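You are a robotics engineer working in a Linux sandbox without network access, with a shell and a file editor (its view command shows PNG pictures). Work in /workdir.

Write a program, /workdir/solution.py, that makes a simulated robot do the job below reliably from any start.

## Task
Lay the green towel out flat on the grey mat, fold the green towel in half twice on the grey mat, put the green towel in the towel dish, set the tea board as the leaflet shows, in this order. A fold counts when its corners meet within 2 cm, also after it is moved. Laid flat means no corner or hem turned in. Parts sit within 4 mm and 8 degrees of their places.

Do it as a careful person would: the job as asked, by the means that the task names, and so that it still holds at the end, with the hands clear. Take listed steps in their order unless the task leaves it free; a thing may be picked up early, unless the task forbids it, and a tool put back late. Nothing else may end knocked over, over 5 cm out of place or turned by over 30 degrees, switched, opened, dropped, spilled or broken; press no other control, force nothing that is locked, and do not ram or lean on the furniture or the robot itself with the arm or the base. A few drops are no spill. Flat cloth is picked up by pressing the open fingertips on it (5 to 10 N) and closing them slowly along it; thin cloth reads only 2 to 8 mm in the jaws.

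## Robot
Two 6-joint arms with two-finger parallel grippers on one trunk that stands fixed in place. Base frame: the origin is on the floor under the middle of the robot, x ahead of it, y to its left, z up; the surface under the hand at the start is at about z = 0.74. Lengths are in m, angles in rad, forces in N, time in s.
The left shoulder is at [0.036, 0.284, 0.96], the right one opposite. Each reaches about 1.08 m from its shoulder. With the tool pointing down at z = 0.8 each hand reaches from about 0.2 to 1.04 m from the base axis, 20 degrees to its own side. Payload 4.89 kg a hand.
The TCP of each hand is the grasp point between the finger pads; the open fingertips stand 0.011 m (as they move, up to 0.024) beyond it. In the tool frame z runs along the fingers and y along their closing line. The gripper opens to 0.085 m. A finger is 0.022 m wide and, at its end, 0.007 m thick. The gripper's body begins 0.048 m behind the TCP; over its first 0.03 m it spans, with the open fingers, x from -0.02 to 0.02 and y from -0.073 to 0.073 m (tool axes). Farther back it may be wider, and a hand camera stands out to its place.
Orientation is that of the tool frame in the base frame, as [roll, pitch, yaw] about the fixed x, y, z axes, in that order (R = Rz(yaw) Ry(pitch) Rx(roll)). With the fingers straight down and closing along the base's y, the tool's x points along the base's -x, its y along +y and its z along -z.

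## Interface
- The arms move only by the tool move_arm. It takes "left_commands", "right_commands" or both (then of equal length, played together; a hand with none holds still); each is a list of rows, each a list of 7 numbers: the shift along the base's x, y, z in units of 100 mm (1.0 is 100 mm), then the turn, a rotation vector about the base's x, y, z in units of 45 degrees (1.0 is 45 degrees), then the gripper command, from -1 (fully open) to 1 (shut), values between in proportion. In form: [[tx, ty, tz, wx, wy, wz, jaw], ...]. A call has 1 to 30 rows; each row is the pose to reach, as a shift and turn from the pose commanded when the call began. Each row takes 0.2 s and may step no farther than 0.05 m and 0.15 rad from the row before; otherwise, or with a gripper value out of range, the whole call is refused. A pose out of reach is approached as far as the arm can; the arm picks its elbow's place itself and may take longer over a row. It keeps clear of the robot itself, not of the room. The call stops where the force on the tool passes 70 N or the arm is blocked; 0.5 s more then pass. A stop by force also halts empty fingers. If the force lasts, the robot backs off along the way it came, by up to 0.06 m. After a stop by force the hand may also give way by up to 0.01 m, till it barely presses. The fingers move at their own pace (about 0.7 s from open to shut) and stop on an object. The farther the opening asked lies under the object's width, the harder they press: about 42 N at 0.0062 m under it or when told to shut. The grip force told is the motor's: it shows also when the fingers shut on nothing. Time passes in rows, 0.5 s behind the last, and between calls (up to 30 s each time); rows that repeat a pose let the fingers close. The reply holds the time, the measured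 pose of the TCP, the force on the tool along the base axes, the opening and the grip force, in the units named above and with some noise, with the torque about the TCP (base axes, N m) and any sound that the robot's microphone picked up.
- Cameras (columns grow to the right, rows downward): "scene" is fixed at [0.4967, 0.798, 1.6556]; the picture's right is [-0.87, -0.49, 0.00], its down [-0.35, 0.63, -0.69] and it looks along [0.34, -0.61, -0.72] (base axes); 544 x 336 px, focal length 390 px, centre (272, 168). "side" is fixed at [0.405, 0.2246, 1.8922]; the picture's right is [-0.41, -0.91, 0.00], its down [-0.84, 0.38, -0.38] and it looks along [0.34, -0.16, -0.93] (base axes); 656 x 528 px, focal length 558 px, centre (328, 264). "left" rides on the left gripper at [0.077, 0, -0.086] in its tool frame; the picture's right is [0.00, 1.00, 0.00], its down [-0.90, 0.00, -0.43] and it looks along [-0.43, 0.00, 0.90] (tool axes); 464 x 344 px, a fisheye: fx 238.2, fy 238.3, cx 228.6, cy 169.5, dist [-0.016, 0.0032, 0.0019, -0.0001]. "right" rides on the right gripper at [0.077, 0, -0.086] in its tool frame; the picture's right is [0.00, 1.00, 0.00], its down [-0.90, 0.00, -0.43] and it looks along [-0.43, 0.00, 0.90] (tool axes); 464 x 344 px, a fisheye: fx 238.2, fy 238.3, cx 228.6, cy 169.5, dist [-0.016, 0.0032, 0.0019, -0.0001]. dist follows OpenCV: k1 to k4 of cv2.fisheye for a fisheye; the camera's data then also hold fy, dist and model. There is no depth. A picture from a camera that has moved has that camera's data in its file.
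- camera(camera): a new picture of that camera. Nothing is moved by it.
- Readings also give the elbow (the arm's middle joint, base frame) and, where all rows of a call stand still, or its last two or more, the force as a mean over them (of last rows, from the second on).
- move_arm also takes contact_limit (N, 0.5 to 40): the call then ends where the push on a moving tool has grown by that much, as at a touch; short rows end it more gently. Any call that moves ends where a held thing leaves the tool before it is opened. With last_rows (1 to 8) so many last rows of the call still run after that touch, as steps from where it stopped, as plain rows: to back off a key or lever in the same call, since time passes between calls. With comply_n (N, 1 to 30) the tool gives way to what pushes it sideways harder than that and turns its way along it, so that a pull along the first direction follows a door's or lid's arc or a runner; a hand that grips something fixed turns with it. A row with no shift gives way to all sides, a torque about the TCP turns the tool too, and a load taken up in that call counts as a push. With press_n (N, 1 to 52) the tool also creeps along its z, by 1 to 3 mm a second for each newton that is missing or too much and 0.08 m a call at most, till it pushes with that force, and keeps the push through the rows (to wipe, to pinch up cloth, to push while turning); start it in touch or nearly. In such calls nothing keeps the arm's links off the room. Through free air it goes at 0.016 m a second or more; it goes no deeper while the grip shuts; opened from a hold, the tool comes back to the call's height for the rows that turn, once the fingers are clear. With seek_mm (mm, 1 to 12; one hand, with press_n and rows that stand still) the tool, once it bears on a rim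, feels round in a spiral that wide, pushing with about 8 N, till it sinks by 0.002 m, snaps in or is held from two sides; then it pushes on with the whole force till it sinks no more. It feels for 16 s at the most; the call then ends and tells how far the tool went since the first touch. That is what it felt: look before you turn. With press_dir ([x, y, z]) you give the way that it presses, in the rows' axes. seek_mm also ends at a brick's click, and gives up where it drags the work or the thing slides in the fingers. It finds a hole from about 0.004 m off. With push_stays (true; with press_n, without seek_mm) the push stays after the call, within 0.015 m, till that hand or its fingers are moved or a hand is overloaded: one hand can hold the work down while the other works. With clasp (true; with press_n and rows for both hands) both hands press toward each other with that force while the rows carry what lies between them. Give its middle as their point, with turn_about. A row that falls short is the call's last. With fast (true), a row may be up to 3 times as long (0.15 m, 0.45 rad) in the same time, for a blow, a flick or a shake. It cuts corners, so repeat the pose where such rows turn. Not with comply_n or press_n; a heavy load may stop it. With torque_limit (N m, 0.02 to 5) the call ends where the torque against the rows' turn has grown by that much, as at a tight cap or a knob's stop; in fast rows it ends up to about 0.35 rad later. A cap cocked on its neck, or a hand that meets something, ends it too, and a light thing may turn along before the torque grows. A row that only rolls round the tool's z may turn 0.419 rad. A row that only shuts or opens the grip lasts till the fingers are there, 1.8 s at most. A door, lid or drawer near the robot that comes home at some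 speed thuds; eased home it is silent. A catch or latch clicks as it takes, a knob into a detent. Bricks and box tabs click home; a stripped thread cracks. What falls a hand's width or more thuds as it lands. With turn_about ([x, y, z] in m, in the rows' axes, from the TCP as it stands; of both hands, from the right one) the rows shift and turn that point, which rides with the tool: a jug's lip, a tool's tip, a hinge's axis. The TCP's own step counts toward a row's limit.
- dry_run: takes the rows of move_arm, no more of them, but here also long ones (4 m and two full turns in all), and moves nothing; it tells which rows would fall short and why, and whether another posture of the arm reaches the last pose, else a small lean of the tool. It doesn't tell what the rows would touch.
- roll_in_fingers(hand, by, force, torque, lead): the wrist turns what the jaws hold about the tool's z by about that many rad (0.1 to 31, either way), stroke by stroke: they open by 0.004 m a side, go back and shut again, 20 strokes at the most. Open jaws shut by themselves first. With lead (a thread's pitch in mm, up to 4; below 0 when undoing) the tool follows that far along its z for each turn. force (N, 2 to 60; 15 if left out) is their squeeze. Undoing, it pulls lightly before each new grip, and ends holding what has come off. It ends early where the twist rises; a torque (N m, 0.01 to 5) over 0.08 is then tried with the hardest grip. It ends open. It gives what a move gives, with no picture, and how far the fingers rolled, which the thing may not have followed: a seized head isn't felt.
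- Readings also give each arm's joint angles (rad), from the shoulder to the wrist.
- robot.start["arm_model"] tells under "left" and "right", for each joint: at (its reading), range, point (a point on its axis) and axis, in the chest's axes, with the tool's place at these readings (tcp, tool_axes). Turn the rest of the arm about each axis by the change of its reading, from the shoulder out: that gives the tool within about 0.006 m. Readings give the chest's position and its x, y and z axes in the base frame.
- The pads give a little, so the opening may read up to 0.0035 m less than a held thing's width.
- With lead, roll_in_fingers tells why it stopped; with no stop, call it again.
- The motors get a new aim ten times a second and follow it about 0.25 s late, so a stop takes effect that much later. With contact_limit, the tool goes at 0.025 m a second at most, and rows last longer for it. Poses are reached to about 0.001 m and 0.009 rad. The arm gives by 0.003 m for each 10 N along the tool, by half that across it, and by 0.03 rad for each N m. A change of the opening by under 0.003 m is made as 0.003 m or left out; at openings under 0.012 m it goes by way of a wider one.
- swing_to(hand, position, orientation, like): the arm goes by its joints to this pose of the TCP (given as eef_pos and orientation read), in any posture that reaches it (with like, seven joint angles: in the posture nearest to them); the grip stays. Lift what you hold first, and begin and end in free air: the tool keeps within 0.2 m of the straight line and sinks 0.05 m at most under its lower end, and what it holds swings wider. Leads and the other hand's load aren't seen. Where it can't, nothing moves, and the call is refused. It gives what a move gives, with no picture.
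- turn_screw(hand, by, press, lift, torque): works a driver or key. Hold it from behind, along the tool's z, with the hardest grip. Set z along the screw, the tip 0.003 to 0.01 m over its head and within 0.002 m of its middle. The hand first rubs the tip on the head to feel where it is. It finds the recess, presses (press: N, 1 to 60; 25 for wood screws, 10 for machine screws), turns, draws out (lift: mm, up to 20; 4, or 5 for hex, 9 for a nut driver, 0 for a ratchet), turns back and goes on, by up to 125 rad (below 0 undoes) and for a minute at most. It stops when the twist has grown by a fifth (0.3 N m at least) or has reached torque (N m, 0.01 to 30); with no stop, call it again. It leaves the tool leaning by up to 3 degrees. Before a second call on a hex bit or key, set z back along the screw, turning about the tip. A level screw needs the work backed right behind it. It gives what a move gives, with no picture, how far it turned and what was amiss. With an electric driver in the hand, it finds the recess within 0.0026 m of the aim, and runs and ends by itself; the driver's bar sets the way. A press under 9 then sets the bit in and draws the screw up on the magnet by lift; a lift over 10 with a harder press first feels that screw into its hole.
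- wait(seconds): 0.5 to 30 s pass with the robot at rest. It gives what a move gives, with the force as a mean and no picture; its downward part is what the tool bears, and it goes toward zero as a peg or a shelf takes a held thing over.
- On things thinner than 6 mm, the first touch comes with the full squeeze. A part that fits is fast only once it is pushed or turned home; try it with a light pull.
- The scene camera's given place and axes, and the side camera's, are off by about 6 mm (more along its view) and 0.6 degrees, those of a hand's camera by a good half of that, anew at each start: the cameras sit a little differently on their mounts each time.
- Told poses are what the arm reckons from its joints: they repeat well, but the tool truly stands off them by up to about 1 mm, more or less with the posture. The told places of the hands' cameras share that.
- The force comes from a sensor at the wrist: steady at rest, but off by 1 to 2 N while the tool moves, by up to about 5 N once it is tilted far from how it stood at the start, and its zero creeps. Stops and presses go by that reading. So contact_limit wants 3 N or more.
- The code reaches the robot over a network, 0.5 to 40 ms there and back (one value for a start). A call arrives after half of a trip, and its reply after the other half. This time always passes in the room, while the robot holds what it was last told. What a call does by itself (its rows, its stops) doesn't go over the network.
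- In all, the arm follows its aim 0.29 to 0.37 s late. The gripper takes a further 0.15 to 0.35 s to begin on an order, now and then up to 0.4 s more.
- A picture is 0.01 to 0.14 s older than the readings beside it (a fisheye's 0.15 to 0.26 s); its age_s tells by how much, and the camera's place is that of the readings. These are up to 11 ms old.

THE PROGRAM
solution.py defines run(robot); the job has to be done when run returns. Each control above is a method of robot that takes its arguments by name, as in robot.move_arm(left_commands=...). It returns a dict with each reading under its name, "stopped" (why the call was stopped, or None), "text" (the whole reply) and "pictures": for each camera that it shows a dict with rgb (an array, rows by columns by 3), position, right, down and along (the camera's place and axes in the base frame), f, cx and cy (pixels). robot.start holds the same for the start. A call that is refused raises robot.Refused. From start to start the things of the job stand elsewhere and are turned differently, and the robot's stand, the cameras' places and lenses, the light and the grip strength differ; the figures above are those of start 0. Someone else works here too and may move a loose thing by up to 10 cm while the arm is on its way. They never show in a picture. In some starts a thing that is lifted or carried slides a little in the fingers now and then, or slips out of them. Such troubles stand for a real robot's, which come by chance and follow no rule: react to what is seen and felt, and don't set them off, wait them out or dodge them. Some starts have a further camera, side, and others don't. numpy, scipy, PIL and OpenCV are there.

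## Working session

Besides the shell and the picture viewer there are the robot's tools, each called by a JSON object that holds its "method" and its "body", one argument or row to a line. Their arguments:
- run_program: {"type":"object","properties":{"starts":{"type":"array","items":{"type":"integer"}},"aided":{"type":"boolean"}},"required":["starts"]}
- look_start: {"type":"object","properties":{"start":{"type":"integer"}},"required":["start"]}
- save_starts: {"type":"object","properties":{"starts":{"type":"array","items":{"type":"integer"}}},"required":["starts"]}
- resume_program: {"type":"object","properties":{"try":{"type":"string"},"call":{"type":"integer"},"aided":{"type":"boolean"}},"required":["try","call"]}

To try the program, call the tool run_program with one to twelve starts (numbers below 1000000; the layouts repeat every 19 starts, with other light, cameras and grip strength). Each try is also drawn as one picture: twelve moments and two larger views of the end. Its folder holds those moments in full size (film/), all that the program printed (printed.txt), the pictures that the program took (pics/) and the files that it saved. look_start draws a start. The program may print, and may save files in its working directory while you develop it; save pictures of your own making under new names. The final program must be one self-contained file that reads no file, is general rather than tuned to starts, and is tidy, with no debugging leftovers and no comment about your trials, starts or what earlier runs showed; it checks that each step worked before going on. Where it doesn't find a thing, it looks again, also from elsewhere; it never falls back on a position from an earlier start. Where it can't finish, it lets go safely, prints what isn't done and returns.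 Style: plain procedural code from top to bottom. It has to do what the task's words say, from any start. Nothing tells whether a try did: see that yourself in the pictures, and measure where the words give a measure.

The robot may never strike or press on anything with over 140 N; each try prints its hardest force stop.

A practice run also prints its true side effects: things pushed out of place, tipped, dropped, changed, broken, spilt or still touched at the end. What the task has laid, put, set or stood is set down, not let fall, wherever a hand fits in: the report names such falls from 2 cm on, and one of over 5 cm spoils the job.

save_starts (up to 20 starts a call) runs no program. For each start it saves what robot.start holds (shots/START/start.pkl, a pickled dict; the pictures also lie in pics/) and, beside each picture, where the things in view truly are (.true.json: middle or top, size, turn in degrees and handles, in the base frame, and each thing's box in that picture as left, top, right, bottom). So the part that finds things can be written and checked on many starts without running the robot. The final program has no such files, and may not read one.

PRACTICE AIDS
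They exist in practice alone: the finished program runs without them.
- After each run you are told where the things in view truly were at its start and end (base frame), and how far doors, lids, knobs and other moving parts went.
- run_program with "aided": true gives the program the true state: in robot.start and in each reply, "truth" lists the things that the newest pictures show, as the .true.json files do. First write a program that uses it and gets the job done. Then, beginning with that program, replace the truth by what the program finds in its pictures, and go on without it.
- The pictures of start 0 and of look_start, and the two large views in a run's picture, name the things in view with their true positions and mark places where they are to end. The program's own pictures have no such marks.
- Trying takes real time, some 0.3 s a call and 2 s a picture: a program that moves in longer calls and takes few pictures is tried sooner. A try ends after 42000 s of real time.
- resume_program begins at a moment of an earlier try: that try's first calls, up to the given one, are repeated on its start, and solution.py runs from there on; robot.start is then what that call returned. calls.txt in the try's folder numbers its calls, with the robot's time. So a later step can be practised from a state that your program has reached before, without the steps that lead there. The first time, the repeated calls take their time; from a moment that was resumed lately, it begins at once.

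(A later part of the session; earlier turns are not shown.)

```bash
cd /workdir; cat dev/see.py
```

```text
def plan_view(pic, centre, half, z, res=0.001):
    """The picture laid onto the plane z: columns run along x and rows along y, from centre - half."""
    ticks = np.arange(-half, half, res)
    X, Y = np.meshgrid(centre[0] + ticks, centre[1] + ticks)
    uv = project(pic, np.stack([X, Y, np.full_like(X, z)], -1)).astype(np.float32)
    return cv2.remap(pic["rgb"].astype(np.float32), uv[..., 0], uv[..., 1], cv2.INTER_LINEAR)


def sample(image, uv):
    """The image's values at these pixel places; zero outside it."""
    at = [uv[..., 1], uv[..., 0]]
    if image.ndim == 2:
        return ndimage.map_coordinates(image.astype(np.float32), at, order=1)
    return np.stack([sample(image[..., k], uv) for k in range(3)], -1)


def balanced(view):
    """Colours relative to the pale table top, which makes up the brightest part of a plan view."""
    light = view.sum(-1)
    low, high = np.percentile(light[light > 30], [85, 97])
    return view / np.median(view[(light >= low) & (light <= high)], 0)


def find_rectangle(mask, centre, half, res, size, yaws):
    """Middle, yaw and fit (up to 1) of the rectangle of that size that the mask fills best while it leaves its rim free."""
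    reach = int((np.hypot(*size) / 2 + 0.02) / res)
    X, Y = np.meshgrid(*[np.arange(-reach, reach + 1) * res] * 2)
    best = (None, 0.0, -1.0)
    for yaw in yaws:
        out = np.maximum(abs(X * np.cos(yaw) + Y * np.sin(yaw)) - size[0] / 2, abs(Y * np.cos(yaw) - X * np.sin(yaw)) - size[1] / 2)
        parts = ((out < 0, 0.5), ((out < 0) & (out > -0.014), 0.5), ((out >= 0) & (out < 0.014), -0.7))
        kernel = sum(part * weight / part.sum() for part, weight in parts)
        _, fit, _, at = cv2.minMaxLoc(cv2.filter2D(mask.astype(np.float32), -1, kernel, borderType=cv2.BORDER_CONSTANT))
        if fit > best[2]:
            best = (V(*(np.array(at) * res + centre[:2] - half), 0), yaw, fit)
    return best


def find_mat(pic, centre):
    r, g, b = np.moveaxis(balanced(plan_view(pic, centre, 0.55, TOP, 0.004)), -1, 0)
    grey = (g > 0.3) & (g < 0.8) & (b > 0.97 * r) & (b < 1.35 * r) & (abs(g - r) < 0.12 * g)
    middle, yaw, fit = find_rectangle(grey, centre, 0.55, 0.004, (MAT, MAT), np.arange(-0.2, 0.21, 0.04))
    log("mat", middle, yaw, fit)
    return (middle, yaw) if fit > 0.4 else None


def find_dish(pic, centre):
    r, g, b = np.moveaxis(balanced(plan_view(pic, centre, 0.3, TOP + 0.017, 0.002)), -1, 0)
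    wood = (r > 1.12 * g) & (r < 2.4 * g) & (b < 1.1 * g) & (g < 0.42)
    middle, yaw, fit = find_rectangle(wood, centre, 0.3, 0.002, (DISH, DISH), np.arange(-0.78, 0.78, 0.03))
    log("dish", middle, yaw, fit)
    return (middle, yaw) if fit > 0.45 else None


def find_board(pic, centre):
    r, g, b = np.moveaxis(balanced(plan_view(pic, centre, 0.3, TOP + 0.017, 0.002)), -1, 0)
    wood = (r > 1.1 * g) & (b < 0.78 * g) & (g > 0.35)
    middle, yaw, fit = find_rectangle(wood, centre, 0.3, 0.002, BOARD, np.arange(0, np.pi, 0.04))
    log("board", middle, yaw, fit)
    return (middle, yaw) if fit > 0.4 else None


def mat_edges(pic, middle, yaw, search):
    """Pixels on the mat's four edges, with the number of the edge that each lies on."""
    found = []
    across = np.arange(-search, search, 0.0005)
    for k in range(4):
        out = flat(yaw + k * np.pi / 2)
        points = (lifted(middle, TOP) + np.linspace(-0.19, 0.19, 40)[:, None, None] * np.cross(UP, out)
                  + (MAT / 2 + across)[:, None] * out)
        pixels = project(pic, points)
        for uv, rgb in zip(pixels, sample(pic["rgb"], pixels)):
            light = rgb.mean(1)
            dark, pale = rgb[:8].mean(0) + 1, rgb[-8:].mean(0) + 1
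            ratio = dark / pale
            if 0.45 < ratio.mean() < 0.8 and np.ptp(ratio) < 0.12 and light.min() > 0.85 * dark.mean() > 30:
                i = np.argmax(ndimage.gaussian_filter1d(light, 3, order=1))
                if 8 < i < len(across) - 9:
                    found.append((*uv[i], k))
    return np.array(found).reshape(-1, 3)


def corrected(pic, fix):
    """The picture with its camera shifted and turned on its mount."""
    right, down, along = Rot.from_rotvec(fix[3:6]).as_matrix() @ axes(pic)
    return dict(pic, position=pic["position"] + fix[:3] @ axes(pic), right=right, down=down, along=along)


def calibrate(pics, middle, yaw):
    """How a hand's camera sits on its mount and where the mat lies, from views of the mat's edges."""
    x = np.r_[np.zeros(6), middle[:2], yaw, MAT / 2]
    for search in (0.022, 0.012):
        edges = [mat_edges(corrected(pic, x), x[6:8], x[8], search) for pic in pics]

        def errors(x):
            out = [x[:3] / 0.003, x[3:6] / 0.006, [(x[9] - MAT / 2) / 0.001]]
            for pic, e in zip(pics, edges):
                points = on_plane(corrected(pic, x), e[:, :2], TOP)
                normal = np.stack([np.cos(x[8] + e[:, 2] * np.pi / 2), np.sin(x[8] + e[:, 2] * np.pi / 2)], 1)
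                far = np.linalg.norm(points - pic["position"], axis=1)
                out.append((((points[:, :2] - x[6:8]) * normal).sum(1) - x[9]) / (0.002 * far))
            return np.concatenate(out)

        x = optimize.least_squares(errors, x, loss="cauchy", x_scale=0.003).x
    log("calibrated", (x[:6] * 1000).round(1), x[6:].round(4), [len(e) for e in edges], np.median(abs(errors(x))).round(2))
    return x[:6], V(x[6], x[7], 0), x[8]


def greenness(rgb):
    r, g, b = np.moveaxis(np.asarray(rgb, np.float32), -1, 0)
    return np.minimum(g - r, g - b) / (g + r + 8)


def towel_mask(pic, centre, half, z):
    """The largest green patch of a plan view."""
    mask = greenness(cv2.GaussianBlur(plan_view(pic, centre, half, z), (0, 0), 1.2)) > 0.015
    labels, count = ndimage.label(ndimage.binary_opening(mask, np.ones((3, 3))))
    sizes = np.bincount(labels.ravel())[1:]
    return ndimage.binary_fill_holes(labels == 1 + np.argmax(sizes)) if count and sizes.max() > 4000 else None


def outline(pic, centre, z=TOP + 0.002, half=0.36):
    """The towel's outline on the table as points 1 mm apart, anticlockwise."""
    mask = towel_mask(pic, centre, half, z)
    if mask is None:
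        return None
    c = cv2.findContours(mask.astype(np.uint8), cv2.RETR_EXTERNAL, cv2.CHAIN_APPROX_NONE)[0][0][:, 0].astype(float)
    if cv2.contourArea(c.astype(np.float32), True) < 0:
        c = c[::-1]
    c = np.mean([np.roll(c, k, 0) for k in range(-2, 3)], 0)
    s = np.r_[0, np.cumsum(np.linalg.norm(np.roll(c, -1, 0) - c, axis=1))]
    c = np.stack([np.interp(np.arange(0, s[-1]), s[:-1], c[:, k], period=s[-1]) for k in (0, 1)], 1)
    return c * 0.001 + np.asarray(centre)[:2] - half


def line(points):
    """Middle and direction (from the first to the last point) of a straight line through the points."""
    m = points.mean(0)
    d = np.linalg.svd(points - m, full_matrices=False)[2][0]
    return m, d * np.sign(d @ (points[-1] - points[0]))


def meet(a, b):
    t = np.linalg.solve(np.c_[a[1], -b[1]], b[0] - a[0])
    return a[0] + a[1] * t[0]


def vertices(rim, arm=45):
    """Outward corners of an outline: place, the directions of both sides away from it, and their angle."""
    a, b = rim - np.roll(rim, 14, 0), np.roll(rim, -14, 0) - rim
    bend = np.arctan2(a[:, 0] * b[:, 1] - a[:, 1] * b[:, 0], (a * b).sum(1))
    peak = np.max([np.roll(bend, k) for k in range(-14, 15)], 0)
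    out = []
    for i in np.flatnonzero((bend == peak) & (bend > 0.5)):
        before, after = (line(rim[(i + k * np.arange(8, arm)) % len(rim)]) for k in (-1, 1))
        opening = np.arccos(np.clip(before[1] @ after[1], -1, 1))
        p = meet(before, after) if 0.3 < opening < 2.6 else rim[i]
        out.append(dict(p=lifted(p), before=lifted(before[1]), after=lifted(after[1]), angle=opening))
    return out


def box(rim):
    """Corners of the rectangle that fits an outline: near right, far right, far left, near left."""
    yaw = np.radians((cv2.minAreaRect((rim * 1000).astype(np.float32))[2] + 45) % 90 - 45)
    sides = []
    for k in range(4):
        out = flat(yaw + (k - 1) * np.pi / 2)[:2]
        depth, along = rim @ out, rim @ [-out[1], out[0]]
        near = (depth > depth.max() - 0.03) & (along > along.min() + 0.025) & (along < along.max() - 0.025)
        sides.append((out * (np.median(depth[near]) if near.any() else depth.max()), V(-out[1], out[0])))
    return np.array([lifted(meet(sides[k - 1], sides[k])) for k in range(4)])


def extremes(rim):
    """The outline's own four corners, in the order of box."""
    corners = box(rim)
    ahead = angle(corners[1] - corners[0])
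    return np.array([lifted(rim[np.argmax(rim @ flat(ahead + (k - 1.5) * np.pi / 2)[:2])]) for k in range(4)])


def hanging_tip(pics, top):
    """The lowest tip of the towel that hangs from top: the lowest part of the space that is green in all views."""
    ticks = np.arange(-0.15, 0.15, 0.004)
    grid = top + np.stack(np.meshgrid(ticks, ticks, -np.arange(0.04, 0.5, 0.004), indexing="ij"), -1)
    solid = np.ones(grid.shape[:3], bool)
    for pic in pics:
        rgb = cv2.GaussianBlur(pic["rgb"].astype(np.float32), (0, 0), 0.8)
        r, g, b = np.moveaxis(rgb / np.median((rgb + 1) / (rgb[..., 1:2] + 1), (0, 1)), -1, 0)
        green = np.minimum(2 * g - r - b, 2 * np.minimum(g - r, g - b) + 0.05 * g) > 0.05 * g + 0.25
        green = ndimage.binary_dilation(ndimage.binary_closing(green, np.ones((5, 5))), iterations=2)
        solid[solid] = sample(green, project(pic, grid[solid])) > 0.4
    labels, count = ndimage.label(solid, np.ones((3, 3, 3)))
    sizes = np.bincount(labels.ravel())[1:]
    if not count or sizes.max() < 150:
        return None
    points = grid[np.isin(labels, 1 + np.flatnonzero(sizes > 0.1 * sizes.max()))]
    low = points[np.argsort(points[:, 2])[:3]].mean(0)
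    return lifted(points[(points[:, 2] < low[2] + 0.011) & (np.linalg.norm(points - low, axis=1) < 0.03)].mean(0), low[2])
```

```bash
cd /workdir; cat dev/fl.py
```

```text
def on_mat(x, y, z=0.0):
    """A place given from the mat's middle, with its height over the mat."""
    return S["mat"] + [x, y, TOP + z]


def survey(name=""):
    """The left hand's view of the whole mat."""
    go("left", above("left", 0.86), (on_mat(-0.11, 0, 0.35), point(0, 0.1), 0.085), hold=2)
    return shot("left", name)


def park_right():
    return [above("right", 0.86), (on_mat(-0.27, -0.36, 0.22), point(0.8, 0.3))]


def locate_mat():
    """Finds the mat, and learns from its edges how both hand cameras sit on their mounts."""
    move(left=above("left", 1.09), right=above("right", 1.12))
    for y in (0.35, 0.1, 0.6):
        go("left", (V(0.72, y, 1.09), point(0, 0.12), 0.085), hold=2)
        pics = [shot("left", "cal")]
        found = find_mat(pics[0], V(0.8, y))
        if found:
            break
    else:
        raise Trouble("the grey mat was not found")
    S["mat"] = found[0]
    for side in (-1, 1):
        go("left", (on_mat(-0.04, -0.05 * side, 0.22), tool(side * 1.5)), hold=2)
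        pics.append(shot("left", "cal"))
    S["fix"]["left"], S["mat"], yaw = calibrate(pics, *found)
    go("left", (on_mat(-0.3, 0.15, 0.38), point(-0.1, 0.5)))
    pics = []
    for x, y, z, spin in ((-0.17, -0.16, 0.33, 0.7), (-0.14, -0.15, 0.2, 2.2), (-0.1, -0.2, 0.2, -0.8)):
        go("right", tips("right", on_mat(x, y, z), spin, 0.085, level=0), hold=2)
        pics.append(shot("right", "cal"))
    S["fix"]["right"] = calibrate(pics, S["mat"], yaw)[0]
    board = find_board(pics[-1], on_mat(-0.1, -0.3))
    S["edge"] = S["mat"][1] - MAT / 2 + 0.015
    if board:
        S["edge"] = max(S["edge"], board[0][1] + abs(V(np.sin(board[1]), np.cos(board[1]))) @ BOARD / 2 + 0.02)


def pinch(jobs, opening, layers=0, force=7, lift=0.03):
    """Pinch up a ridge of flat cloth. A job is the middle between the fingertips, their closing direction and the tool's axes.

    With layers, the finger in that direction stands beside the hem and pushes all layers to the other, which pins them.
    Without, both stand on the cloth and take its top layer.
    """
    rise = {h: 0.0009 * layers for h in jobs}

    def aim(h, w, height=0.0):
        middle, out, R = jobs[h]
        R = turn(np.cross(UP, out), min(0.2, rise[h] / ((w if layers else opening) + 0.007))) @ R
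        return over(lifted(middle, TOP + height) + (layers > 0) * out * (w - opening) / 2, R, opening), R, w

    down = dict(press_n=force, press_dir=[0, 0, -1])
    move(**{h: [aim(h, opening, 0.08), aim(h, opening, 0.025)] for h in jobs}, hold=3)
    free = {h: wrench(h) for h in jobs}
    move(**{h: aim(h, opening, 0.003 + 0.001 * layers) for h in jobs}, contact_limit=6)
    for _ in range(5):
        move(**{h: (None, aim(h, opening)[1]) for h in jobs}, hold=3, **down)
        push = {h: (wrench(h)[0] - free[h][0])[2] for h in jobs}
        share = {h: (free[h][1] - wrench(h)[1]) @ np.cross(UP, jobs[h][1]) / max(2, push[h]) / (opening / 2 + 0.0035) for h in jobs}
        log("   share", *["%s %.2f F%.1f rise%.1f z%.4f lean%.2f" % (h[0], share[h], push[h], rise[h] * 1000, fingertips(h)[2], np.arccos(-pose(h)[1][2, 2])) for h in jobs])
        if all(push[h] > 0.65 * force and abs(share[h]) < 0.55 for h in jobs):
            break
        for h in jobs:
            rise[h] -= 0.0006 * np.clip(share[h], -1, 1) * (push[h] > 0.5 * force)
    shift = {h: pose(h)[0] - aim(h, opening)[0] for h in jobs}
    move(**{h: [(aim(h, w)[0] + shift[h], *aim(h, w)[1:]) for w in np.linspace(opening, 0, 11)[1:]] for h in jobs}, hold=2, **down)
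    move(**{h: above(h, pose(h)[0][2] + lift) for h in jobs})
    log("RESULT", layers, {h[0]: width(h) for h in jobs})
    if layers: snap("left", "lifted")


def grip(h, middle, out, yaw):
    """A job for pinch, with the fingers as upright as the reach allows."""
    return middle, out, upright(h, lifted(middle, TOP), yaw, spare=0.03)


def holds(h):
    return width(h) > 0.0005


def lift_heap():
    """The right hand pinches the towel just inside its rim, where it lies beside the mat."""
    place = on_mat(0.1, -0.55)
    go("right", above("right", 1.1), (lifted(place, 1.1) + [-0.1, 0.06, 0], tool(0, 0.25), 0.085), hold=2)
    for attempt in range(6):
        mask = towel_mask(shot("right", "heap"), place, 0.25, TOP + 0.01)
        if mask is None:
            raise Trouble("the green towel was not found")
        inner = np.argwhere(ndimage.distance_transform_edt(mask) > 26 + 4 * attempt)[:, ::-1] * 0.001 + place[:2] - 0.25
        found = lifted(inner[np.argmin(inner @ flat(-0.45)[:2])], TOP)
        moved, place = np.linalg.norm(found - place), found
        log("heap", found, moved)
        lean = 0.15
        while lean < 0.5 and (links("right", place, point(-1.1, lean))["end"][1] < S["mat"][1] - 0.66):
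            lean += 0.03
        R = point(-1.1, lean)
        while lean < 0.7 and not feasible("right", over(place, R, 0.04), R, 0.03):
            lean += 0.03
            R = point(-0.6, lean)
        if moved < 0.03 and pose("right")[0][2] < 1.0:
            pinch({"right": (place, R[:, 1], R)}, 0.04, lift=0.1)
            if holds("right"):
                return
        go("right", (place - 0.2 * R[:, 2] + [0, 0.01, 0], R, 0.085), hold=2)
    raise Trouble("the green towel could not be picked up")


def catch_lowest(h, head, lean):
    """The hand takes the lowest tip of the towel that hangs from the other. Gives the length that hung."""
    other = HANDS[h == "left"]
    for attempt in range(4):
        top, pics = fingertips(other), []
        for swing in (-0.5, 0.0, 0.5):
            go(h, (lifted(top, 1.14) - 0.16 * flat(head + swing), point(head + swing, 1.2), 0.07), hold=2 + 12 * (not pics))
            pics.append(shot(h, "hang"))
        tip = hanging_tip(pics, top)
        if tip is None or not holds(other):
            raise Trouble("the towel fell")
        log("TIP", h[0], tip.round(3), "len %.3f" % (top[2] - tip[2]), *([(tip - S["own"][np.argmin(np.linalg.norm(S["own"] - tip, axis=1))]).round(3), "lowest", S["own"][:, 2].min()] if "own" in S else []))
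        change = np.clip(top[2] + 1.11 - tip[2], 1.34, 1.55) - top[2]
        if abs(change) > 0.015:
            go(other, at_height(other, pose(other)[0][2] + change), step=0.03)
            if abs(change) > 0.09:
                continue
            tip = tip + fingertips(other) - top
        aim, slope = tip + 0.008 * UP, lean
        while slope > 1.4 and not feasible(h, aim - 0.1 * unit(point(head, slope)[:, 2] + flat(head)), point(head, slope)):
            slope -= 0.05
        R = point(head, slope)
        go(h, (aim - 0.1 * unit(R[:, 2] + flat(head)), R), (aim - 0.05 * R[:, 2],), (aim - 0.004 * R[:, 2],))
        go(h, (None, None, 0.0)); say("corner")
        if holds(h):
            return fingertips(other)[2] - tip[2]
        snap(h, "missed")
        go(h, (None, None, 0.07), (aim - 0.13 * flat(head),), hold=2)
    raise Trouble("no corner of the hanging towel could be caught")


def hang_from_right():
    go("right", above("right", 1.03), (on_mat(-0.01, -0.45, 0.48), point(0.3, 0.9)),
       (on_mat(-0.07, -0.22, 0.62), point(heading("right", on_mat(-0.07, -0.22)), 1.35)))


def hang_from_left():
    p, R = pose("right")
    high = V(S["mat"][0] - 0.13, 0.6 * S["mat"][1] + 0.01, 1.5)
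    move(left=[(lifted(high, 1.3) + [0, 0.04, 0], point(0.0, 1.2, 2.5)), (high, point(0.25, 1.14, 2.85))],
         right=[(p - 0.1 * R[:, 2] - [0, 0.03, 0],), (lifted(high, 1.14) - 0.18 * flat(0.1), point(0.1, 1.2), 0.07)])


def pass_over(keeper):
    """Both hands come level with the towel slack between them, and the other one lets go."""
    apart = max(0.17, 0.8 * np.linalg.norm(pose("left")[0] - pose("right")[0])) * V(0.15, -0.99, 0)
    if keeper == "left":
        p = on_mat(-0.07, -0.06, 0.5)
        move(left=(p, point(-0.3, 1.5, 1.4)), right=(p + apart, point(0.5, 1.2)))
    else:
        p = on_mat(-0.07, -0.24, 0.58)
        move(left=(p - apart, point(0.0, 1.2, 2.0)), right=(p, point(heading("right", p), 1.35)))
    go(HANDS[keeper == "left"], (None, None, 0.07))
    if keeper == "right":
        p, R = pose("left")
        go("left", (p - 0.1 * R[:, 2],), (on_mat(-0.26, -0.05, 0.4), point(-0.3, 1.2)))


def take_diagonal():
    """Starting from the right hand's hold, the hands take the lowest tip in turn until they hold opposite corners."""
    for _ in range(4):
        catch_lowest("left", -0.3, 2.0)
        pass_over("left")
        hang_from_left()
        if catch_lowest("right", 0.55, 1.7) > 1.17 * TOWEL:
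            return
        pass_over("right")
    raise Trouble("the towel did not hang out by a corner")


def cloth_frame(along, normal, bend):
    """The tool's axes when the cloth leaves the jaws along that line, bent by that much from the fingers."""
    t = V(-np.sin(bend), 0, -np.cos(bend))
    return np.c_[along, normal, np.cross(along, normal)] @ np.c_[t, [0, 1, 0], np.cross(t, [0, 1, 0])].T


def lay_triangle():
    """The towel is laid doubled along its diagonal, its free corners away from the robot; the right hand keeps its corner."""
    (pl, Rl), (pr, Rr) = pose("left"), pose("right")
    span = np.linalg.norm(pl - pr) - 0.01
    along, ahead = flat(1.36), flat(1.36 - np.pi / 2)

    def both(forward, height, pitch, span, rise=0.0):
        p = on_mat(-0.2, -0.22, 0.06 + height) + ahead * forward
        normal = -UP * np.cos(pitch) - ahead * np.sin(pitch)
        return (p + along * span + rise * UP, cloth_frame(-along, -normal, 1.75)), (p, cloth_frame(along, normal, 1.7))

    left, right = both(0.24, 0.26, 0.15, span)
    ways = dict(left=[], right=[])
    for t in (0.25, 0.5, 0.75, 1.0):
        middle = (pl + pr) / 2 * (1 - t) + (left[0] + right[0]) / 2 * t
        half = unit(unit(pl - pr) * (1 - t) + along * t) * span / 2
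        ways["left"].append((middle + half, between("left", (pl, Rl, 0), (*left, 0), t)[1]))
        ways["right"].append((middle - half, between("right", (pr, Rr, 0), (*right, 0), t)[1]))
    move(**ways)
    way = [both(*w, span + 0.02, rise) for *w, rise in
           ((0.24, 0.19, 0.35, 0), (0.17, 0.13, 0.55, 0), (0.02, 0.01, 0.85, 0.03), (0, 0, 0.85, 0.04))]
    move(left=[w[0] for w in way], right=[w[1] for w in way], step=0.03); say("triangle")
    p, R = pose("left")
    go("left", (p - 0.03 * along,), (None, None, 0.05), (None,), (None,), (p - 0.05 * R[:, 2] + 0.06 * UP,))


def take_apex():
    """The left hand pinches the upper one of the triangle's two free corners."""
    for attempt in range(3):
        rim = outline(survey("triangle"), S["mat"])
        if rim is None or not holds("right"):
            break
        apex = max(vertices(rim), key=lambda v: v["p"] @ flat(1.36 - np.pi / 2))
        hem = -apex["before"]
        inward = np.cross(UP, hem)
        middle = apex["p"] - hem * (0.018 + 0.008 * attempt) + inward * (0.031 + 0.004 * attempt)
        yaw = angle(hem) if hem[1] > -0.3 else angle(-hem)
        pinch({"left": grip("left", middle, inward, yaw)}, 0.04)
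        if holds("left"):
            return
    raise Trouble("the towel's free corner could not be pinched")


def lay_sheet():
    """The towel, held by two neighbouring corners, is set down at its far hem and laid toward the robot.

    Where the right hand's reach ends early, the left one goes farther, so that the towel still comes to lie on the mat.
    """
    hang = point(0.68, 1.3, -2.05)
    far = V(S["mat"][0] + 0.125, max(S["edge"], S["mat"][1] - TOWEL / 2) + 0.02, TOP)
    while not feasible("right", far + 0.325 * UP, hang, 0.006):
        far[1 if far[1] > S["edge"] + 0.022 else 0] -= 0.003
    skew = np.clip(4 * (S["mat"][0] + 0.115 - far[0]), 0, 0.25)
    ahead = flat(-skew)

    def both(back, height, span):
        t = np.clip((0.3 - height) / 0.28, 0, 1)
        p = far - back * ahead + height * UP
        return {"left": (p + span * np.cross(UP, ahead) + 0.004 * t * UP, tool(np.pi / 2 - skew, 0.35 + 0.3 * t, -skew)),
                "right": (p, point(0.68, 1.3 - 0.6 * min(1, 1.3 * t), -2.05 + 0.45 * t))}

    def apart():
        return np.linalg.norm((pose("left")[0] - pose("right")[0])[:2])

    move(**{h: [above(h, 1.0), w] for h, w in both(0.09, 0.35, min(TOWEL - 0.06, apart())).items()})
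    go("left", (pose("left")[0] + 0.06 * np.cross(UP, ahead),), contact_limit=3.5, step=0.02); say("stretched")
    span = apart() - 0.006
    log("span", span, far, skew)
    move(**both(0, 0.325, span), step=0.02, hold=7)
    snap("left", "sheet")
    way = [both(back, height, span) for back, height in ((0.005, 0.295), (0.11, 0.19), (0.21, 0.09), (0.275, 0.042), (0.303, 0.028))]
    move(**{h: [w[h] for w in way] for h in HANDS}, step=0.025); say("laid")
    snap("left", "laid")
    rest = {h: resting(lifted(fingertips(h), TOP + 0.006), pose(h)[1], 0.03) for h in HANDS}
    move(**rest, hold=4)
    move(**{h: [(rest[h][0] - 0.035 * unit(lifted(rest[h][1][:, 2])) + 0.01 * UP,)] for h in HANDS}, step=0.015)
    move(left=above("left", 0.95), right=park_right())


def spread_fingers(jobs, opening):
    """The fingers open while they press. Only the one in the given direction moves, and draws out the ridge that they held."""
    down = dict(press_n=5, press_dir=[0, 0, -1])
    move(**{h: (None,) for h in jobs}, hold=3, **down)
    log("   set down", *["%s z%.4f F%.1f" % (h[0], fingertips(h)[2], wrench(h)[0][2]) for h in jobs])
    for h in jobs: snap(h, "down")
    move(**{h: [(pose(h)[0] + jobs[h] * w / 2, None, w) for w in np.linspace(0, opening, 10)[1:]] for h in jobs}, hold=2, **down)
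    for h in jobs: snap(h, "spread")


def corner_frame(h, p, out, tilt=0.0):
    """The tool's axes for a hold at p across a far corner that points that way, with the fingers tilted toward its tip."""
    if h == "left":
        toward = max(angle(out) - np.pi / 2, -1.0)
        return turn(flat(toward), tilt) @ tool(toward + np.pi, 0.55, toward)
    toward = max(angle(out) + np.pi / 2, heading(h, p) + 0.26)
    return turn(flat(toward), -tilt) @ tool(toward + np.pi, 0.68, toward)


def closing(R, out):
    """The level direction of the fingers' closing line that points out."""
    return unit(lifted(R[:, 1])) * np.sign(R[:, 1] @ out)


def placement():
    """Far right corner and direction of the flat towel: as square on the mat as the right hand's reach allows."""
    best = None
    for skew in np.arange(0, 0.56, 0.05):
        ahead, out = flat(-skew), flat(-skew - np.pi / 4)
        left = np.cross(UP, ahead)
        for x in np.arange(0.02, 0.17, 0.004):
            for y in np.arange(-0.222, -0.15, 0.004):
                corner = on_mat(x, y)
                if corner[1] + 0.12 * np.sin(skew) > S["edge"] - 0.008 - 0.1 * (S["edge"] < S["mat"][1] - 0.19):
                    R = corner_frame("right", corner, out)
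                    if feasible("right", over(corner - 0.045 * out, R, 0.04), R, 0.01):
                        square = corner - S["mat"] + TOWEL * np.array([0 * left, left, left - ahead, -ahead])
                        cost = max(abs(square[:, :2]).max(), 0.2) + 0.01 * skew + 0.01 * np.linalg.norm(square.mean(0)[:2])
                        best = min(best or (1,), (cost, x, y, skew))
    return on_mat(*best[1:3]), flat(-best[3])


def redraw(rim):
    """Both hands lift the towel by its far corners, so that it hangs free, and lay it away from the robot."""
    found = vertices(rim)
    jobs = {}
    for h, corner in zip(HANDS, extremes(rim)[[2, 1]]):
        v = min(found, key=lambda v: np.linalg.norm(v["p"] - corner))
        out = -unit(v["before"] + v["after"])
        R = corner_frame(h, v["p"], out)
        jobs[h] = v["p"] - 0.018 * out - 0.02 * closing(R, out), closing(R, out), R
        log("   corner", h, v["p"].round(3), round(v["angle"], 2), round(angle(out), 2))
    pinch(jobs, 0.04)
    if not all(map(holds, HANDS)):
        raise Trouble("the towel's far corners could not be pinched")
    corner, ahead = placement()
    left = np.cross(UP, ahead)
    outs = {"left": unit(ahead + left), "right": unit(ahead - left)}
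    log("placement", (corner - S["mat"]).round(3), angle(ahead).round(2))

    def both(back, height, tilt=0.0):
        p = corner - 0.055 * outs["right"] - back * ahead + height * UP
        return {h: resting(p + (h == "left") * (TOWEL - 0.08) * left, corner_frame(h, p, outs[h], tilt)) for h in HANDS}

    start = both(0.3, 0.32)
    move(**{h: [((pose(h)[0] + start[h][0]) / 2 + 0.06 * UP, start[h][1]), start[h]] for h in HANDS}, step=0.035)
    move(**both(0.3, 0.3), hold=5); say("hung")
    snap("left", "sheet")
    way = [both(*w) for w in ((0.295, 0.27, 0), (0.19, 0.18, 0.1), (0.085, 0.075, 0.3), (0.012, 0.03, 0.3), (0, 0.022, 0.3))]
    move(**{h: [w[h] for w in way] for h in HANDS}, step=0.025); say("laid")
    move(**{h: (pose(h)[0] + 0.02 * closing(pose(h)[1], outs[h]), None, 0.06) for h in HANDS}, step=0.005, hold=3)
    move(left=above("left", 0.86), right=park_right())


def smooth():
    """Draws out the two far corners."""
    rim = outline(survey("laid"), S["mat"])
    corners, tops = box(rim), extremes(rim)
    ahead = unit(corners[1] - corners[0])
    for k in (2, 1):
        tug(tops[k], unit(unit(corners[k] - corners.mean(0)) + 0.5 * ahead))
        if k == 2:
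            tops = extremes(outline(survey("laid"), S["mat"]))


def tug(corner, out, reach=0.02, force=4):
    """The left hand's shut fingertips press on a corner's tip and draw it out."""
    yaw = angle(out) + np.pi / 2
    yaw = wrap(2 * yaw) / 2
    down = dict(press_n=force, press_dir=[0, 0, -1])
    start = lifted(corner - 0.016 * out, TOP)
    go("left", *[tips("left", start + z * UP, yaw, level=0, spare=0.035) for z in (0.07, 0.02)], hold=1)
    go("left", tips("left", start + 0.004 * UP, yaw, level=0, spare=0.035), step=0.008)
    go("left", (None,), hold=3, **down)
    go("left", (pose("left")[0] + reach * out,), step=0.004, hold=1, **down); say("tugged")
    go("left", above("left", 0.82))


def flaws(rim, corners):
    """Lengths of the two sides, and how far the outline keeps from the worst corner of its rectangle."""
    blunt = max(np.linalg.norm(rim - c[:2], axis=1).min() for c in corners)
    return np.linalg.norm(corners[1] - corners[0]), np.linalg.norm(corners[3] - corners[0]), blunt


def fold_one(corners):
    """Both hands lift the towel by its middle line, and draw the two hanging halves over the table's edge onto the mat."""
    ends = {"right": (corners[0] + corners[1]) / 2, "left": (corners[2] + corners[3]) / 2}
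    middle, half = (ends["left"] + ends["right"]) / 2, (ends["left"] - ends["right"]) / 2
    half = half - 0.016 * unit(half)
    ahead = unit(np.cross(half, UP))
    sides = {"left": 1, "right": -1}
    pinch({h: grip(h, middle + half * k, ahead, angle(-half)) for h, k in sides.items()}, 0.04)
    if not all(map(holds, HANDS)):
        raise Trouble("the towel's middle line could not be pinched")

    def both(way, opening=0.0):
        return {h: [tips(h, V(S["mat"][0] + x, middle[1] + k * np.linalg.norm(half), TOP + z), -np.pi / 2, opening) for x, z in way]
                for h, k in sides.items()}

    move(**both([(-0.07, 0.17), (-0.29, 0.17), (-0.3, 0.1)]), step=0.04, hold=2)
    move(**both([(-0.19, 0.095), (-0.11, 0.055), (-0.055, 0.018), (-0.04, 0.008)]), step=0.025, hold=1); say("placed")
    move(**both([(-0.037, 0.012)], 0.03), hold=4)
    move(left=above("left", 0.86), right=park_right())


def fold_two(corners, way):
    """The left hand takes the middle of a short edge, both layers, and lays it over onto the other."""
    depth = 0.048
    start, end = [(corners[0] + corners[1]) / 2, (corners[2] + corners[3]) / 2][::way]
    along = unit(end - start)
    yaw, side = angle(along * way) - np.pi / 2, np.cross(UP, along)
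    pinch({"left": grip("left", start + along * (depth / 2 - 0.005), -along, yaw)}, depth + 0.01, 2)
    if width("left") < 0.0015:
        raise Trouble("the towel's end could not be pinched")

    def at(back, height, tilt=0.0, opening=0.0):
        return tips("left", lifted(end - along * back, TOP + height), yaw, opening, side * tilt)

    back = depth + 0.001
    go("left", at(0.235, 0.07), at(0.18, 0.095, 0.15), at(0.12, 0.07, 0.3), at(back + 0.02, 0.035, 0.45), at(back, 0.01, 0.45), step=0.022, hold=1)
    snap("left", "two_placed")
    go("left", at(back, 0.012, 0, 0.06), hold=5)
    snap("left", "two_opened")
    go("left", at(back, 0.009, 0, 0.06), at(-0.02, 0.009, 0, 0.06), step=0.015, hold=1)


def carry(corners, way, dish):
    """The left hand takes all four layers at an open edge and draws the towel into the dish."""
    depth = 0.045
    start, end = ((corners[0] + corners[3]) / 2, (corners[1] + corners[2]) / 2) if way == 1 else ((corners[0] + corners[1]) / 2, (corners[2] + corners[3]) / 2)
    along = unit(end - start)
    yaw = angle(along) - np.pi / 2
    pinch({"left": grip("left", start + along * (depth / 2 - 0.005), -along, yaw)}, depth + 0.01, 4)
    if width("left") < 0.002:
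        raise Trouble("the folded towel could not be pinched")
    goal = lifted(dish, TOP + 0.003) + [0, depth - TOWEL / 4, 0]

    def at(back, height, yaw=0.0):
        return tips("left", goal + [0, back, height], yaw)

    if way == 1:
        go("left", tips("left", lifted(start + along * 0.09, TOP + 0.09), yaw), tips("left", lifted(start + along * 0.11, TOP + 0.15), yaw), at(0.42, 0.15), step=0.03, hold=1)
        go("left", at(0.37, 0.1), at(0.3, 0.05), at(0.22, 0.04), step=0.02, hold=1)
    else:
        here = fingertips("left")
        back = min(0.2, here[1] - goal[1] - 0.06)
        lead = 0.6 * (angle(here - goal - [0, back, 0]) - np.pi / 2)
        go("left", tips("left", here + 0.3 * (goal + [0, back, 0.03] - here), lead), tips("left", here + 0.85 * (goal + [0, back, 0.03] - here), lead), at(back - 0.02, 0.045), step=0.015, hold=1)
    snap("left", "carried")
    go("left", at(0.1, 0.05), at(0.03, 0.035), at(0, 0.008), step=0.018, hold=1)
    snap("left", "dish_placed")
    spread_fingers({"left": V(0, -1, 0)}, 0.05)
    go("left", above("left", 0.82), (lifted(dish, 0.94) + [-0.03, 0.04, 0], tool(0, 0.35, -0.3), 0.085), hold=2)
    snap("left", "dish")
```

```bash
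cd /workdir; cat dev/dbg.py dev/e11.py dev/e13.py dev/state.py dev/off.py dev/sv.py; cat dev/fake.py | head -60
```

```text
import pickle as _pk, time as _time
_N = [0]
_T0 = _time.time()
def log(*a):
    with open("log.txt", "a") as f: print(*a, file=f)

def truth(name, r=None):
    r = r or S["now"]
    return [x for x in (r.get("truth") or []) if x["name"] == name]

def shot(cam, name=""):
    r = S["robot"].camera(camera=cam)
    if cam not in r["pictures"]: return
    raw = r["pictures"][cam]
    p = corrected(raw, S["fix"].get(cam, np.zeros(6))); p["truth"] = r.get("truth"); p["tcp"] = {h: pose(h) for h in HANDS}; p["fix"] = S["fix"].get(cam); p["mat"] = S.get("mat")
    _N[0] += 1
    _pk.dump(p, open(f"k{_N[0]:03d}_{cam}_{name}.pkl", "wb"))
    t = truth("green towel", r)
    if t:
        o = S["own"] = np.array(t[0]["own_corners"])
        log("   towel", name, "open", t[0].get("lies_open"), "own", t[0].get("own_corners"), "top", t[0].get("top_z"), "spread %.3f" % np.linalg.norm(o[:, None] - o, axis=-1).max(), "k%d" % _N[0])
    return p
snap = shot

def say(tag, r=None):
    r = r or S["now"]
    extra = [l for l in r["text"].split("\n") if not l.startswith(("left_", "right_", "time_s", "chest", "stopped")) and "joints allow" not in l]
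    log(tag, "t=%.1f" % r["time_s"], "wall=%.0f" % (_time.time() - _T0), (r["stopped"] or "")[:60], *[f"| {h[0]} {r[h+'_eef_pos']} F{r[h+'_wrist_force']} w={r[h+'_gripper_width']}" for h in HANDS], *extra)

def which():
    sig = {0:0.5228,1:0.5703,2:0.6114,3:0.6881,4:0.6177,5:0.5573,6:0.5538,7:0.6676,8:0.5516,9:0.6831,10:0.5944,11:0.6646,12:0.6473,13:0.6341,14:0.5341,15:0.5735,16:0.5489,17:0.6543,18:0.5749}
    return min(sig, key=lambda k: abs(sig[k] - S["robot"].start["left_eef_pos"][0]))

def run(robot):
    begin(robot)
    way = 1 if which() % 2 == 0 else -1
    try:
        locate_mat()
        lift_heap()
        hang_from_right()
        take_diagonal()
        lay_triangle()
        take_apex()
        lay_sheet()
        redraw(outline(survey("rough"), S["mat"]))
        smooth()
        rim = outline(survey("flat"), S["mat"])
        c = box(rim)
        a, b, blunt = flaws(rim, c)
        log("FLAT %.3f %.3f blunt %.3f" % (a, b, blunt), (c.mean(0) - S["mat"]).round(3), angle(c[1] - c[0]).round(2))
        if min(a, b) < 0.295 or blunt > 0.025: return
        fold_one(c)
        rim = outline(survey("one"), S["mat"]); c = box(rim); log("ONE", np.round(flaws(rim, c), 3))
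        fold_two(c, way)
        pic = survey("two")
        rim = outline(pic, S["mat"]); c = box(rim); log("TWO", np.round(flaws(rim, c), 3))
        go("left", (on_mat(0, -0.3, 0.28), tool(0, 0.3, -0.2)), hold=2)
        dish = find_dish(shot("left", "dishlook"), on_mat(0.05, -0.3))[0]
        carry(c, way, dish)
    except Trouble as e:
        log("TROUBLE", e); print("trouble", e)

def run(robot):
    begin(robot)
    restore(3)
    try:
        survey("flat")
        for side, tilt, force, step in ((0, 0, 4, .004), (0.45, 0, 4, .004), (0, 0.4, 4, .004), (0, -0.4, 4, .004), (0.45, 0, 8, .01), (0, 0, 2.5, .01), (0.45, 0, 3, .01)):
            res = []
            for k, d in ((0, 1), (3, 1), (1, -1), (2, -1)):
                o = S["own"].copy()
                start = lifted(o[k] + 0.033 * unit(lifted(o.mean(0) - o[k])), TOP)
                R = turn([0, 1, 0], tilt * d) @ tool(-np.pi / 2, side, np.pi / 2)
                down = dict(press_n=force, press_dir=[0, 0, -1])
                go("left", *[resting(start + z * UP, R) for z in (0.05, 0.012)])
                go("left", resting(start + 0.004 * UP, R), step=0.008)
                go("left", (None,), hold=3, **down)
                go("left", (pose("left")[0] + [0.03 * d, 0, 0],), step=step, hold=1, **down)
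                F = wrench("left")[0].round(1)
                go("left", above("left", 0.83))
                snap("side" if "side" in robot.start["pictures"] else "scene", "a")
                res.append("%d(F%.0f,%.0f)" % ((S["own"] - o)[k, 0] * 1000 * d, F[0], F[2]))
            log("TEST", side, tilt, force, step, *res)
            survey("flat")
    except Trouble as e:
        log("TROUBLE", e); print("trouble", e)
"""state.py RUN STARTS... : prints code that restores the calibration of these tries"""
import sys, pickle, glob, re, numpy as np
run=sys.argv[1]; out={}
for s in sys.argv[2:]:
    d=f'/workdir/runs/{run}_start{s}'; st={}
    for h in ('left','right'):
        p=pickle.load(open(sorted(glob.glob(d+f'/k*_{h}_*.pkl'))[-1],'rb')); st[h]=p['fix'].round(5).tolist(); st['mat']=p['mat'].round(4).tolist()
    m=re.search(r'^board \[\s*(\S+)\s+(\S+).*\] (\S+) (\S+)',open(d+'/log.txt').read(),re.M)
    y,a=float(m[2]),float(m[3]); st['edge']=round(float(max(st['mat'][1]-.195,y+abs(np.sin(a))*.088+abs(np.cos(a))*.069+.02)),3)
    st['sig']=pickle.load(open(f'/workdir/shots/{int(s)}/start.pkl','rb'))['arm_model']['left']['point'][0] if int(s)<19 else None
    out[int(s)]=st
print('_STATE =',out)
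print('''def restore(n):
    st = _STATE[n]; S["mat"] = V(*st["mat"]); S["edge"] = st["edge"]; S["fix"] = {h: V(*st[h]) for h in HANDS}
''')
import sys, pickle, glob, json
sys.path.insert(0,'/workdir'); sys.path.insert(0,'/workdir/dev')
from lib import *
from montage import montage
class FR: pass
def load_start(i):
    r=FR(); r.start=pickle.load(open(f'/workdir/shots/{i}/start.pkl','rb')); begin(r); return r.start
def tri(obs):
    A=np.zeros((3,3)); b=np.zeros(3)
    for pic,uv in obs:
        d=rays(pic,uv); M=np.eye(3)-np.outer(d,d); A+=M; b+=M@pic['position']
    return np.linalg.solve(A,b)
def L(f): return pickle.load(open(f,'rb'))
def bgr(p): return np.ascontiguousarray(p['rgb'][...,::-1])
def T(p,name): return [t for t in (p.get('truth') or []) if t['name']==name]
def topview(p,x0,x1,y0,y1,res=0.001,z=0.742):
    X,Y=np.meshgrid(np.arange(x1,x0,-res),np.arange(y1,y0,-res),indexing='ij')
    uv=project(p,np.stack([X,Y,np.full_like(X,z)],-1)).astype(np.float32)
    return cv2.remap(bgr(p),uv[...,0],uv[...,1],cv2.INTER_CUBIC)
def marked(p):
    im=bgr(p).copy()
    for t in T(p,'green towel'):
        for c in t['own_corners']: cv2.circle(im,tuple(project(p,c).astype(int)),4,(0,0,255),1)
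    return im
def top(p,my,res=0.001):
    q=dict(p); q['rgb']=marked(p)[...,::-1]
    return topview(q,0.56,1.08,my-0.26,my+0.26,res)
MY={i:0.37 for i in range(19)}; MY.update({6:.27,8:.27,7:.47,12:.47,9:.42,17:.42,16:.32})
log=lambda *a:print(*a)
exec(open('/workdir/dev/see.py').read())
def show(p,my,res=0.0014,half=0.28,z=0.742,cx=0.81):
    """top view (x up, y left) with outline, vertices (yellow) and true corners (red)"""
    im=topview(p,cx-half,cx+half,my-half,my+half,res,z)
    px=lambda q:(int(round((my+half-q[1])/res)),int(round((cx+half-q[0])/res)))
    try:
        rim=outline(p,(cx,my),z)
        for v in vertices(rim):
            cv2.circle(im,px(v['p']),2,(0,255,255),-1); cv2.putText(im,'%d'%np.degrees(v['angle']),px(v['p']+[.005,-.005,0]),0,0.35,(0,255,255),1)
        cv2.putText(im,'%.3f'%(cv2.contourArea(rim.astype(np.float32))/0.09),(3,im.shape[0]-6),0,0.5,(255,255,255),1)
    except Exception as e: print(e)
    for t in T(p,'green towel'):
        for c in t['own_corners']: cv2.circle(im,px(c),4,(0,0,255) if c[2]<0.752 else (255,0,255),1)
    return im
def crop(p,size=300):
    im=marked(p); t=T(p,'green towel')
    if t:
        uv=project(p,np.array(t[0]['own_corners'])); c=(uv.min(0)+uv.max(0))/2; h=max(60,(uv.max(0)-uv.min(0)).max()*0.7); k=size/2/h
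        im=cv2.warpAffine(im,np.array([[k,0,size/2-c[0]*k],[0,k,size/2-c[1]*k]]),(size,size),flags=cv2.INTER_CUBIC)
    return im
def K(run,s,name): return [L(f) for f in sorted(glob.glob(f'/workdir/runs/{run}_start{s}/k*{name}.pkl'))]
import sys,re
exec(open('/workdir/dev/off.py').read())
run,s,pat=sys.argv[1:4]; n=int(sys.argv[4]) if len(sys.argv)>4 else 4
ims=[]
for f in sorted(glob.glob(f'/workdir/runs/{run}_start{s}/k*.pkl')):
    name=f.split('/')[-1][5:-4]
    if not re.search(pat,name): continue
    p=L(f); im=bgr(p) if name.startswith(('left','right')) else crop(p,300)
    im=cv2.resize(im,(300,222),interpolation=cv2.INTER_AREA) if name.startswith(('left','right')) else im[39:261]
    cv2.putText(im,name,(3,12),0,0.45,(0,255,255),1); ims.append(im)
while len(ims)%n: ims.append(ims[0]*0)
cv2.imwrite('/workdir/v/a.png',np.vstack([np.hstack(ims[i:i+n]) for i in range(0,len(ims),n)]))
"""Kinematic stand-in for the robot: runs solution.py offline to catch errors in paths."""
import sys, pickle, json, glob, os, numpy as np
from scipy.spatial.transform import Rotation as Rot
def segd(a,b,c,d):
    t=np.linspace(0,1,9)[:,None]; return np.linalg.norm((a+(b-a)*t)[:,None]-(c+(d-c)*t)[None],axis=-1).min()
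class Fake:
    class Refused(Exception): pass
    def __init__(s, i, g, t0=None):
        s.start = pickle.load(open(f'/workdir/shots/{i}/start.pkl','rb')); s.g=g
        th={}
        for f in glob.glob(f'/workdir/shots/{i}/pics/*.true.json'):
            for t in json.load(open(f))['things']: th[(t['name'],str(t.get('centre',t.get('top'))))]=t
        s.start['truth']=list(th.values()); s.now=dict(s.start); s.held=None; s.gap=(9,); s.spare={'left':(9,),'right':(9,)}; s.n=0
    def caps(s,h,p,R):
        k=s.g['links'](h,p,R); b=np.array([.06,.42 if h=='left' else -.42,.96]); m=k['end']+k['across']*.134
        s.spare[h]=min(s.spare[h],(round(k['spare'],3),s.n))
        return [(b,k['elbow'],.06),(k['elbow'],k['end'],.05),(k['end'],m,.05),(m,k['wrist'],.05),(k['wrist'],p-.06*R[:,2],.045),(p-.06*R[:,2],p,.012)]
    def move_arm(s, **k):
        n=dict(s.now); s.n+=1; P={}
        N=len(k.get('left_commands') or k.get('right_commands'))
        for h in ('left','right'):
            rows=k.get(h+'_commands'); p0=np.array(n[h+'_eef_pos']); R0=Rot.from_euler('xyz',n[h+'_orientation'])
            P[h]=[(p0,R0.as_matrix())]*N
            if rows:
                a=np.array([[0]*7]+rows,float); f=3 if k.get('fast') else 1
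                assert len(rows)<=30 and np.linalg.norm(np.diff(a[:,:3],axis=0),axis=1).max()<=0.5*f
                P[h]=[(p0+r[:3]*.1,(Rot.from_rotvec(r[3:6]*np.pi/4)*R0).as_matrix()) for r in a[1:]]
                n[h+'_eef_pos']=P[h][-1][0].round(4).tolist()
                n[h+'_orientation']=Rot.from_matrix(P[h][-1][1]).as_euler('xyz').tolist()
                n[h+'_gripper_width']=max(0.0015,(1-a[-1,6])*.0425); n['time_s']=s.now['time_s']+.2*len(rows)+.5
                if a[-1,6]>.9 and s.now[h+'_gripper_width']>0.01: s.held=h
        for l,r in zip(P['left'],P['right']):
            A,B=s.caps('left',*l),s.caps('right',*r)
            s.gap=min(s.gap,min((round(segd(a[0],a[1],b[0],b[1])-a[2]-b[2],3),s.n,i,j) for i,a in enumerate(A) for j,b in enumerate(B)))
        if s.held:
            p=np.array(n[s.held+'_eef_pos'])
            for t in n['truth']:
                if t['name']=='green towel': t['own_corners']=(np.array([[0,0,-(.41 if p[2]>1.35 else .16)],[.05,0,-.15],[0,.05,-.1],[0,0,0]])+p).tolist()
        s.now=n; return n
    def camera(s, camera): return s.now
    def wait(s, seconds): return s.now
if __name__=='__main__':
    os.makedirs('/tmp/fake',exist_ok=True); os.chdir('/tmp/fake')
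    for i in map(int,sys.argv[1:]):
        if os.path.exists('log.txt'): os.remove('log.txt')
        g={}; exec(compile(open('/workdir/solution.py').read(),'solution.py','exec'),g); r=Fake(i,g); g['_fake']=r
        if os.path.exists('/workdir/dev/stub.py'): exec(open('/workdir/dev/stub.py').read(),g)
        try: g['run'](r); print(i,'ok',round(r.now['time_s']),'gap',[float(x) for x in r.gap],'spare',{h:[float(x) for x in v] for h,v in r.spare.items()})
        except Exception as e:
            import traceback; print(i,repr(e),[f.line[:70] for f in traceback.extract_tb(e.__traceback__)[1:4]]); print(open('log.txt').read().split('\n')[-2][:300])
```

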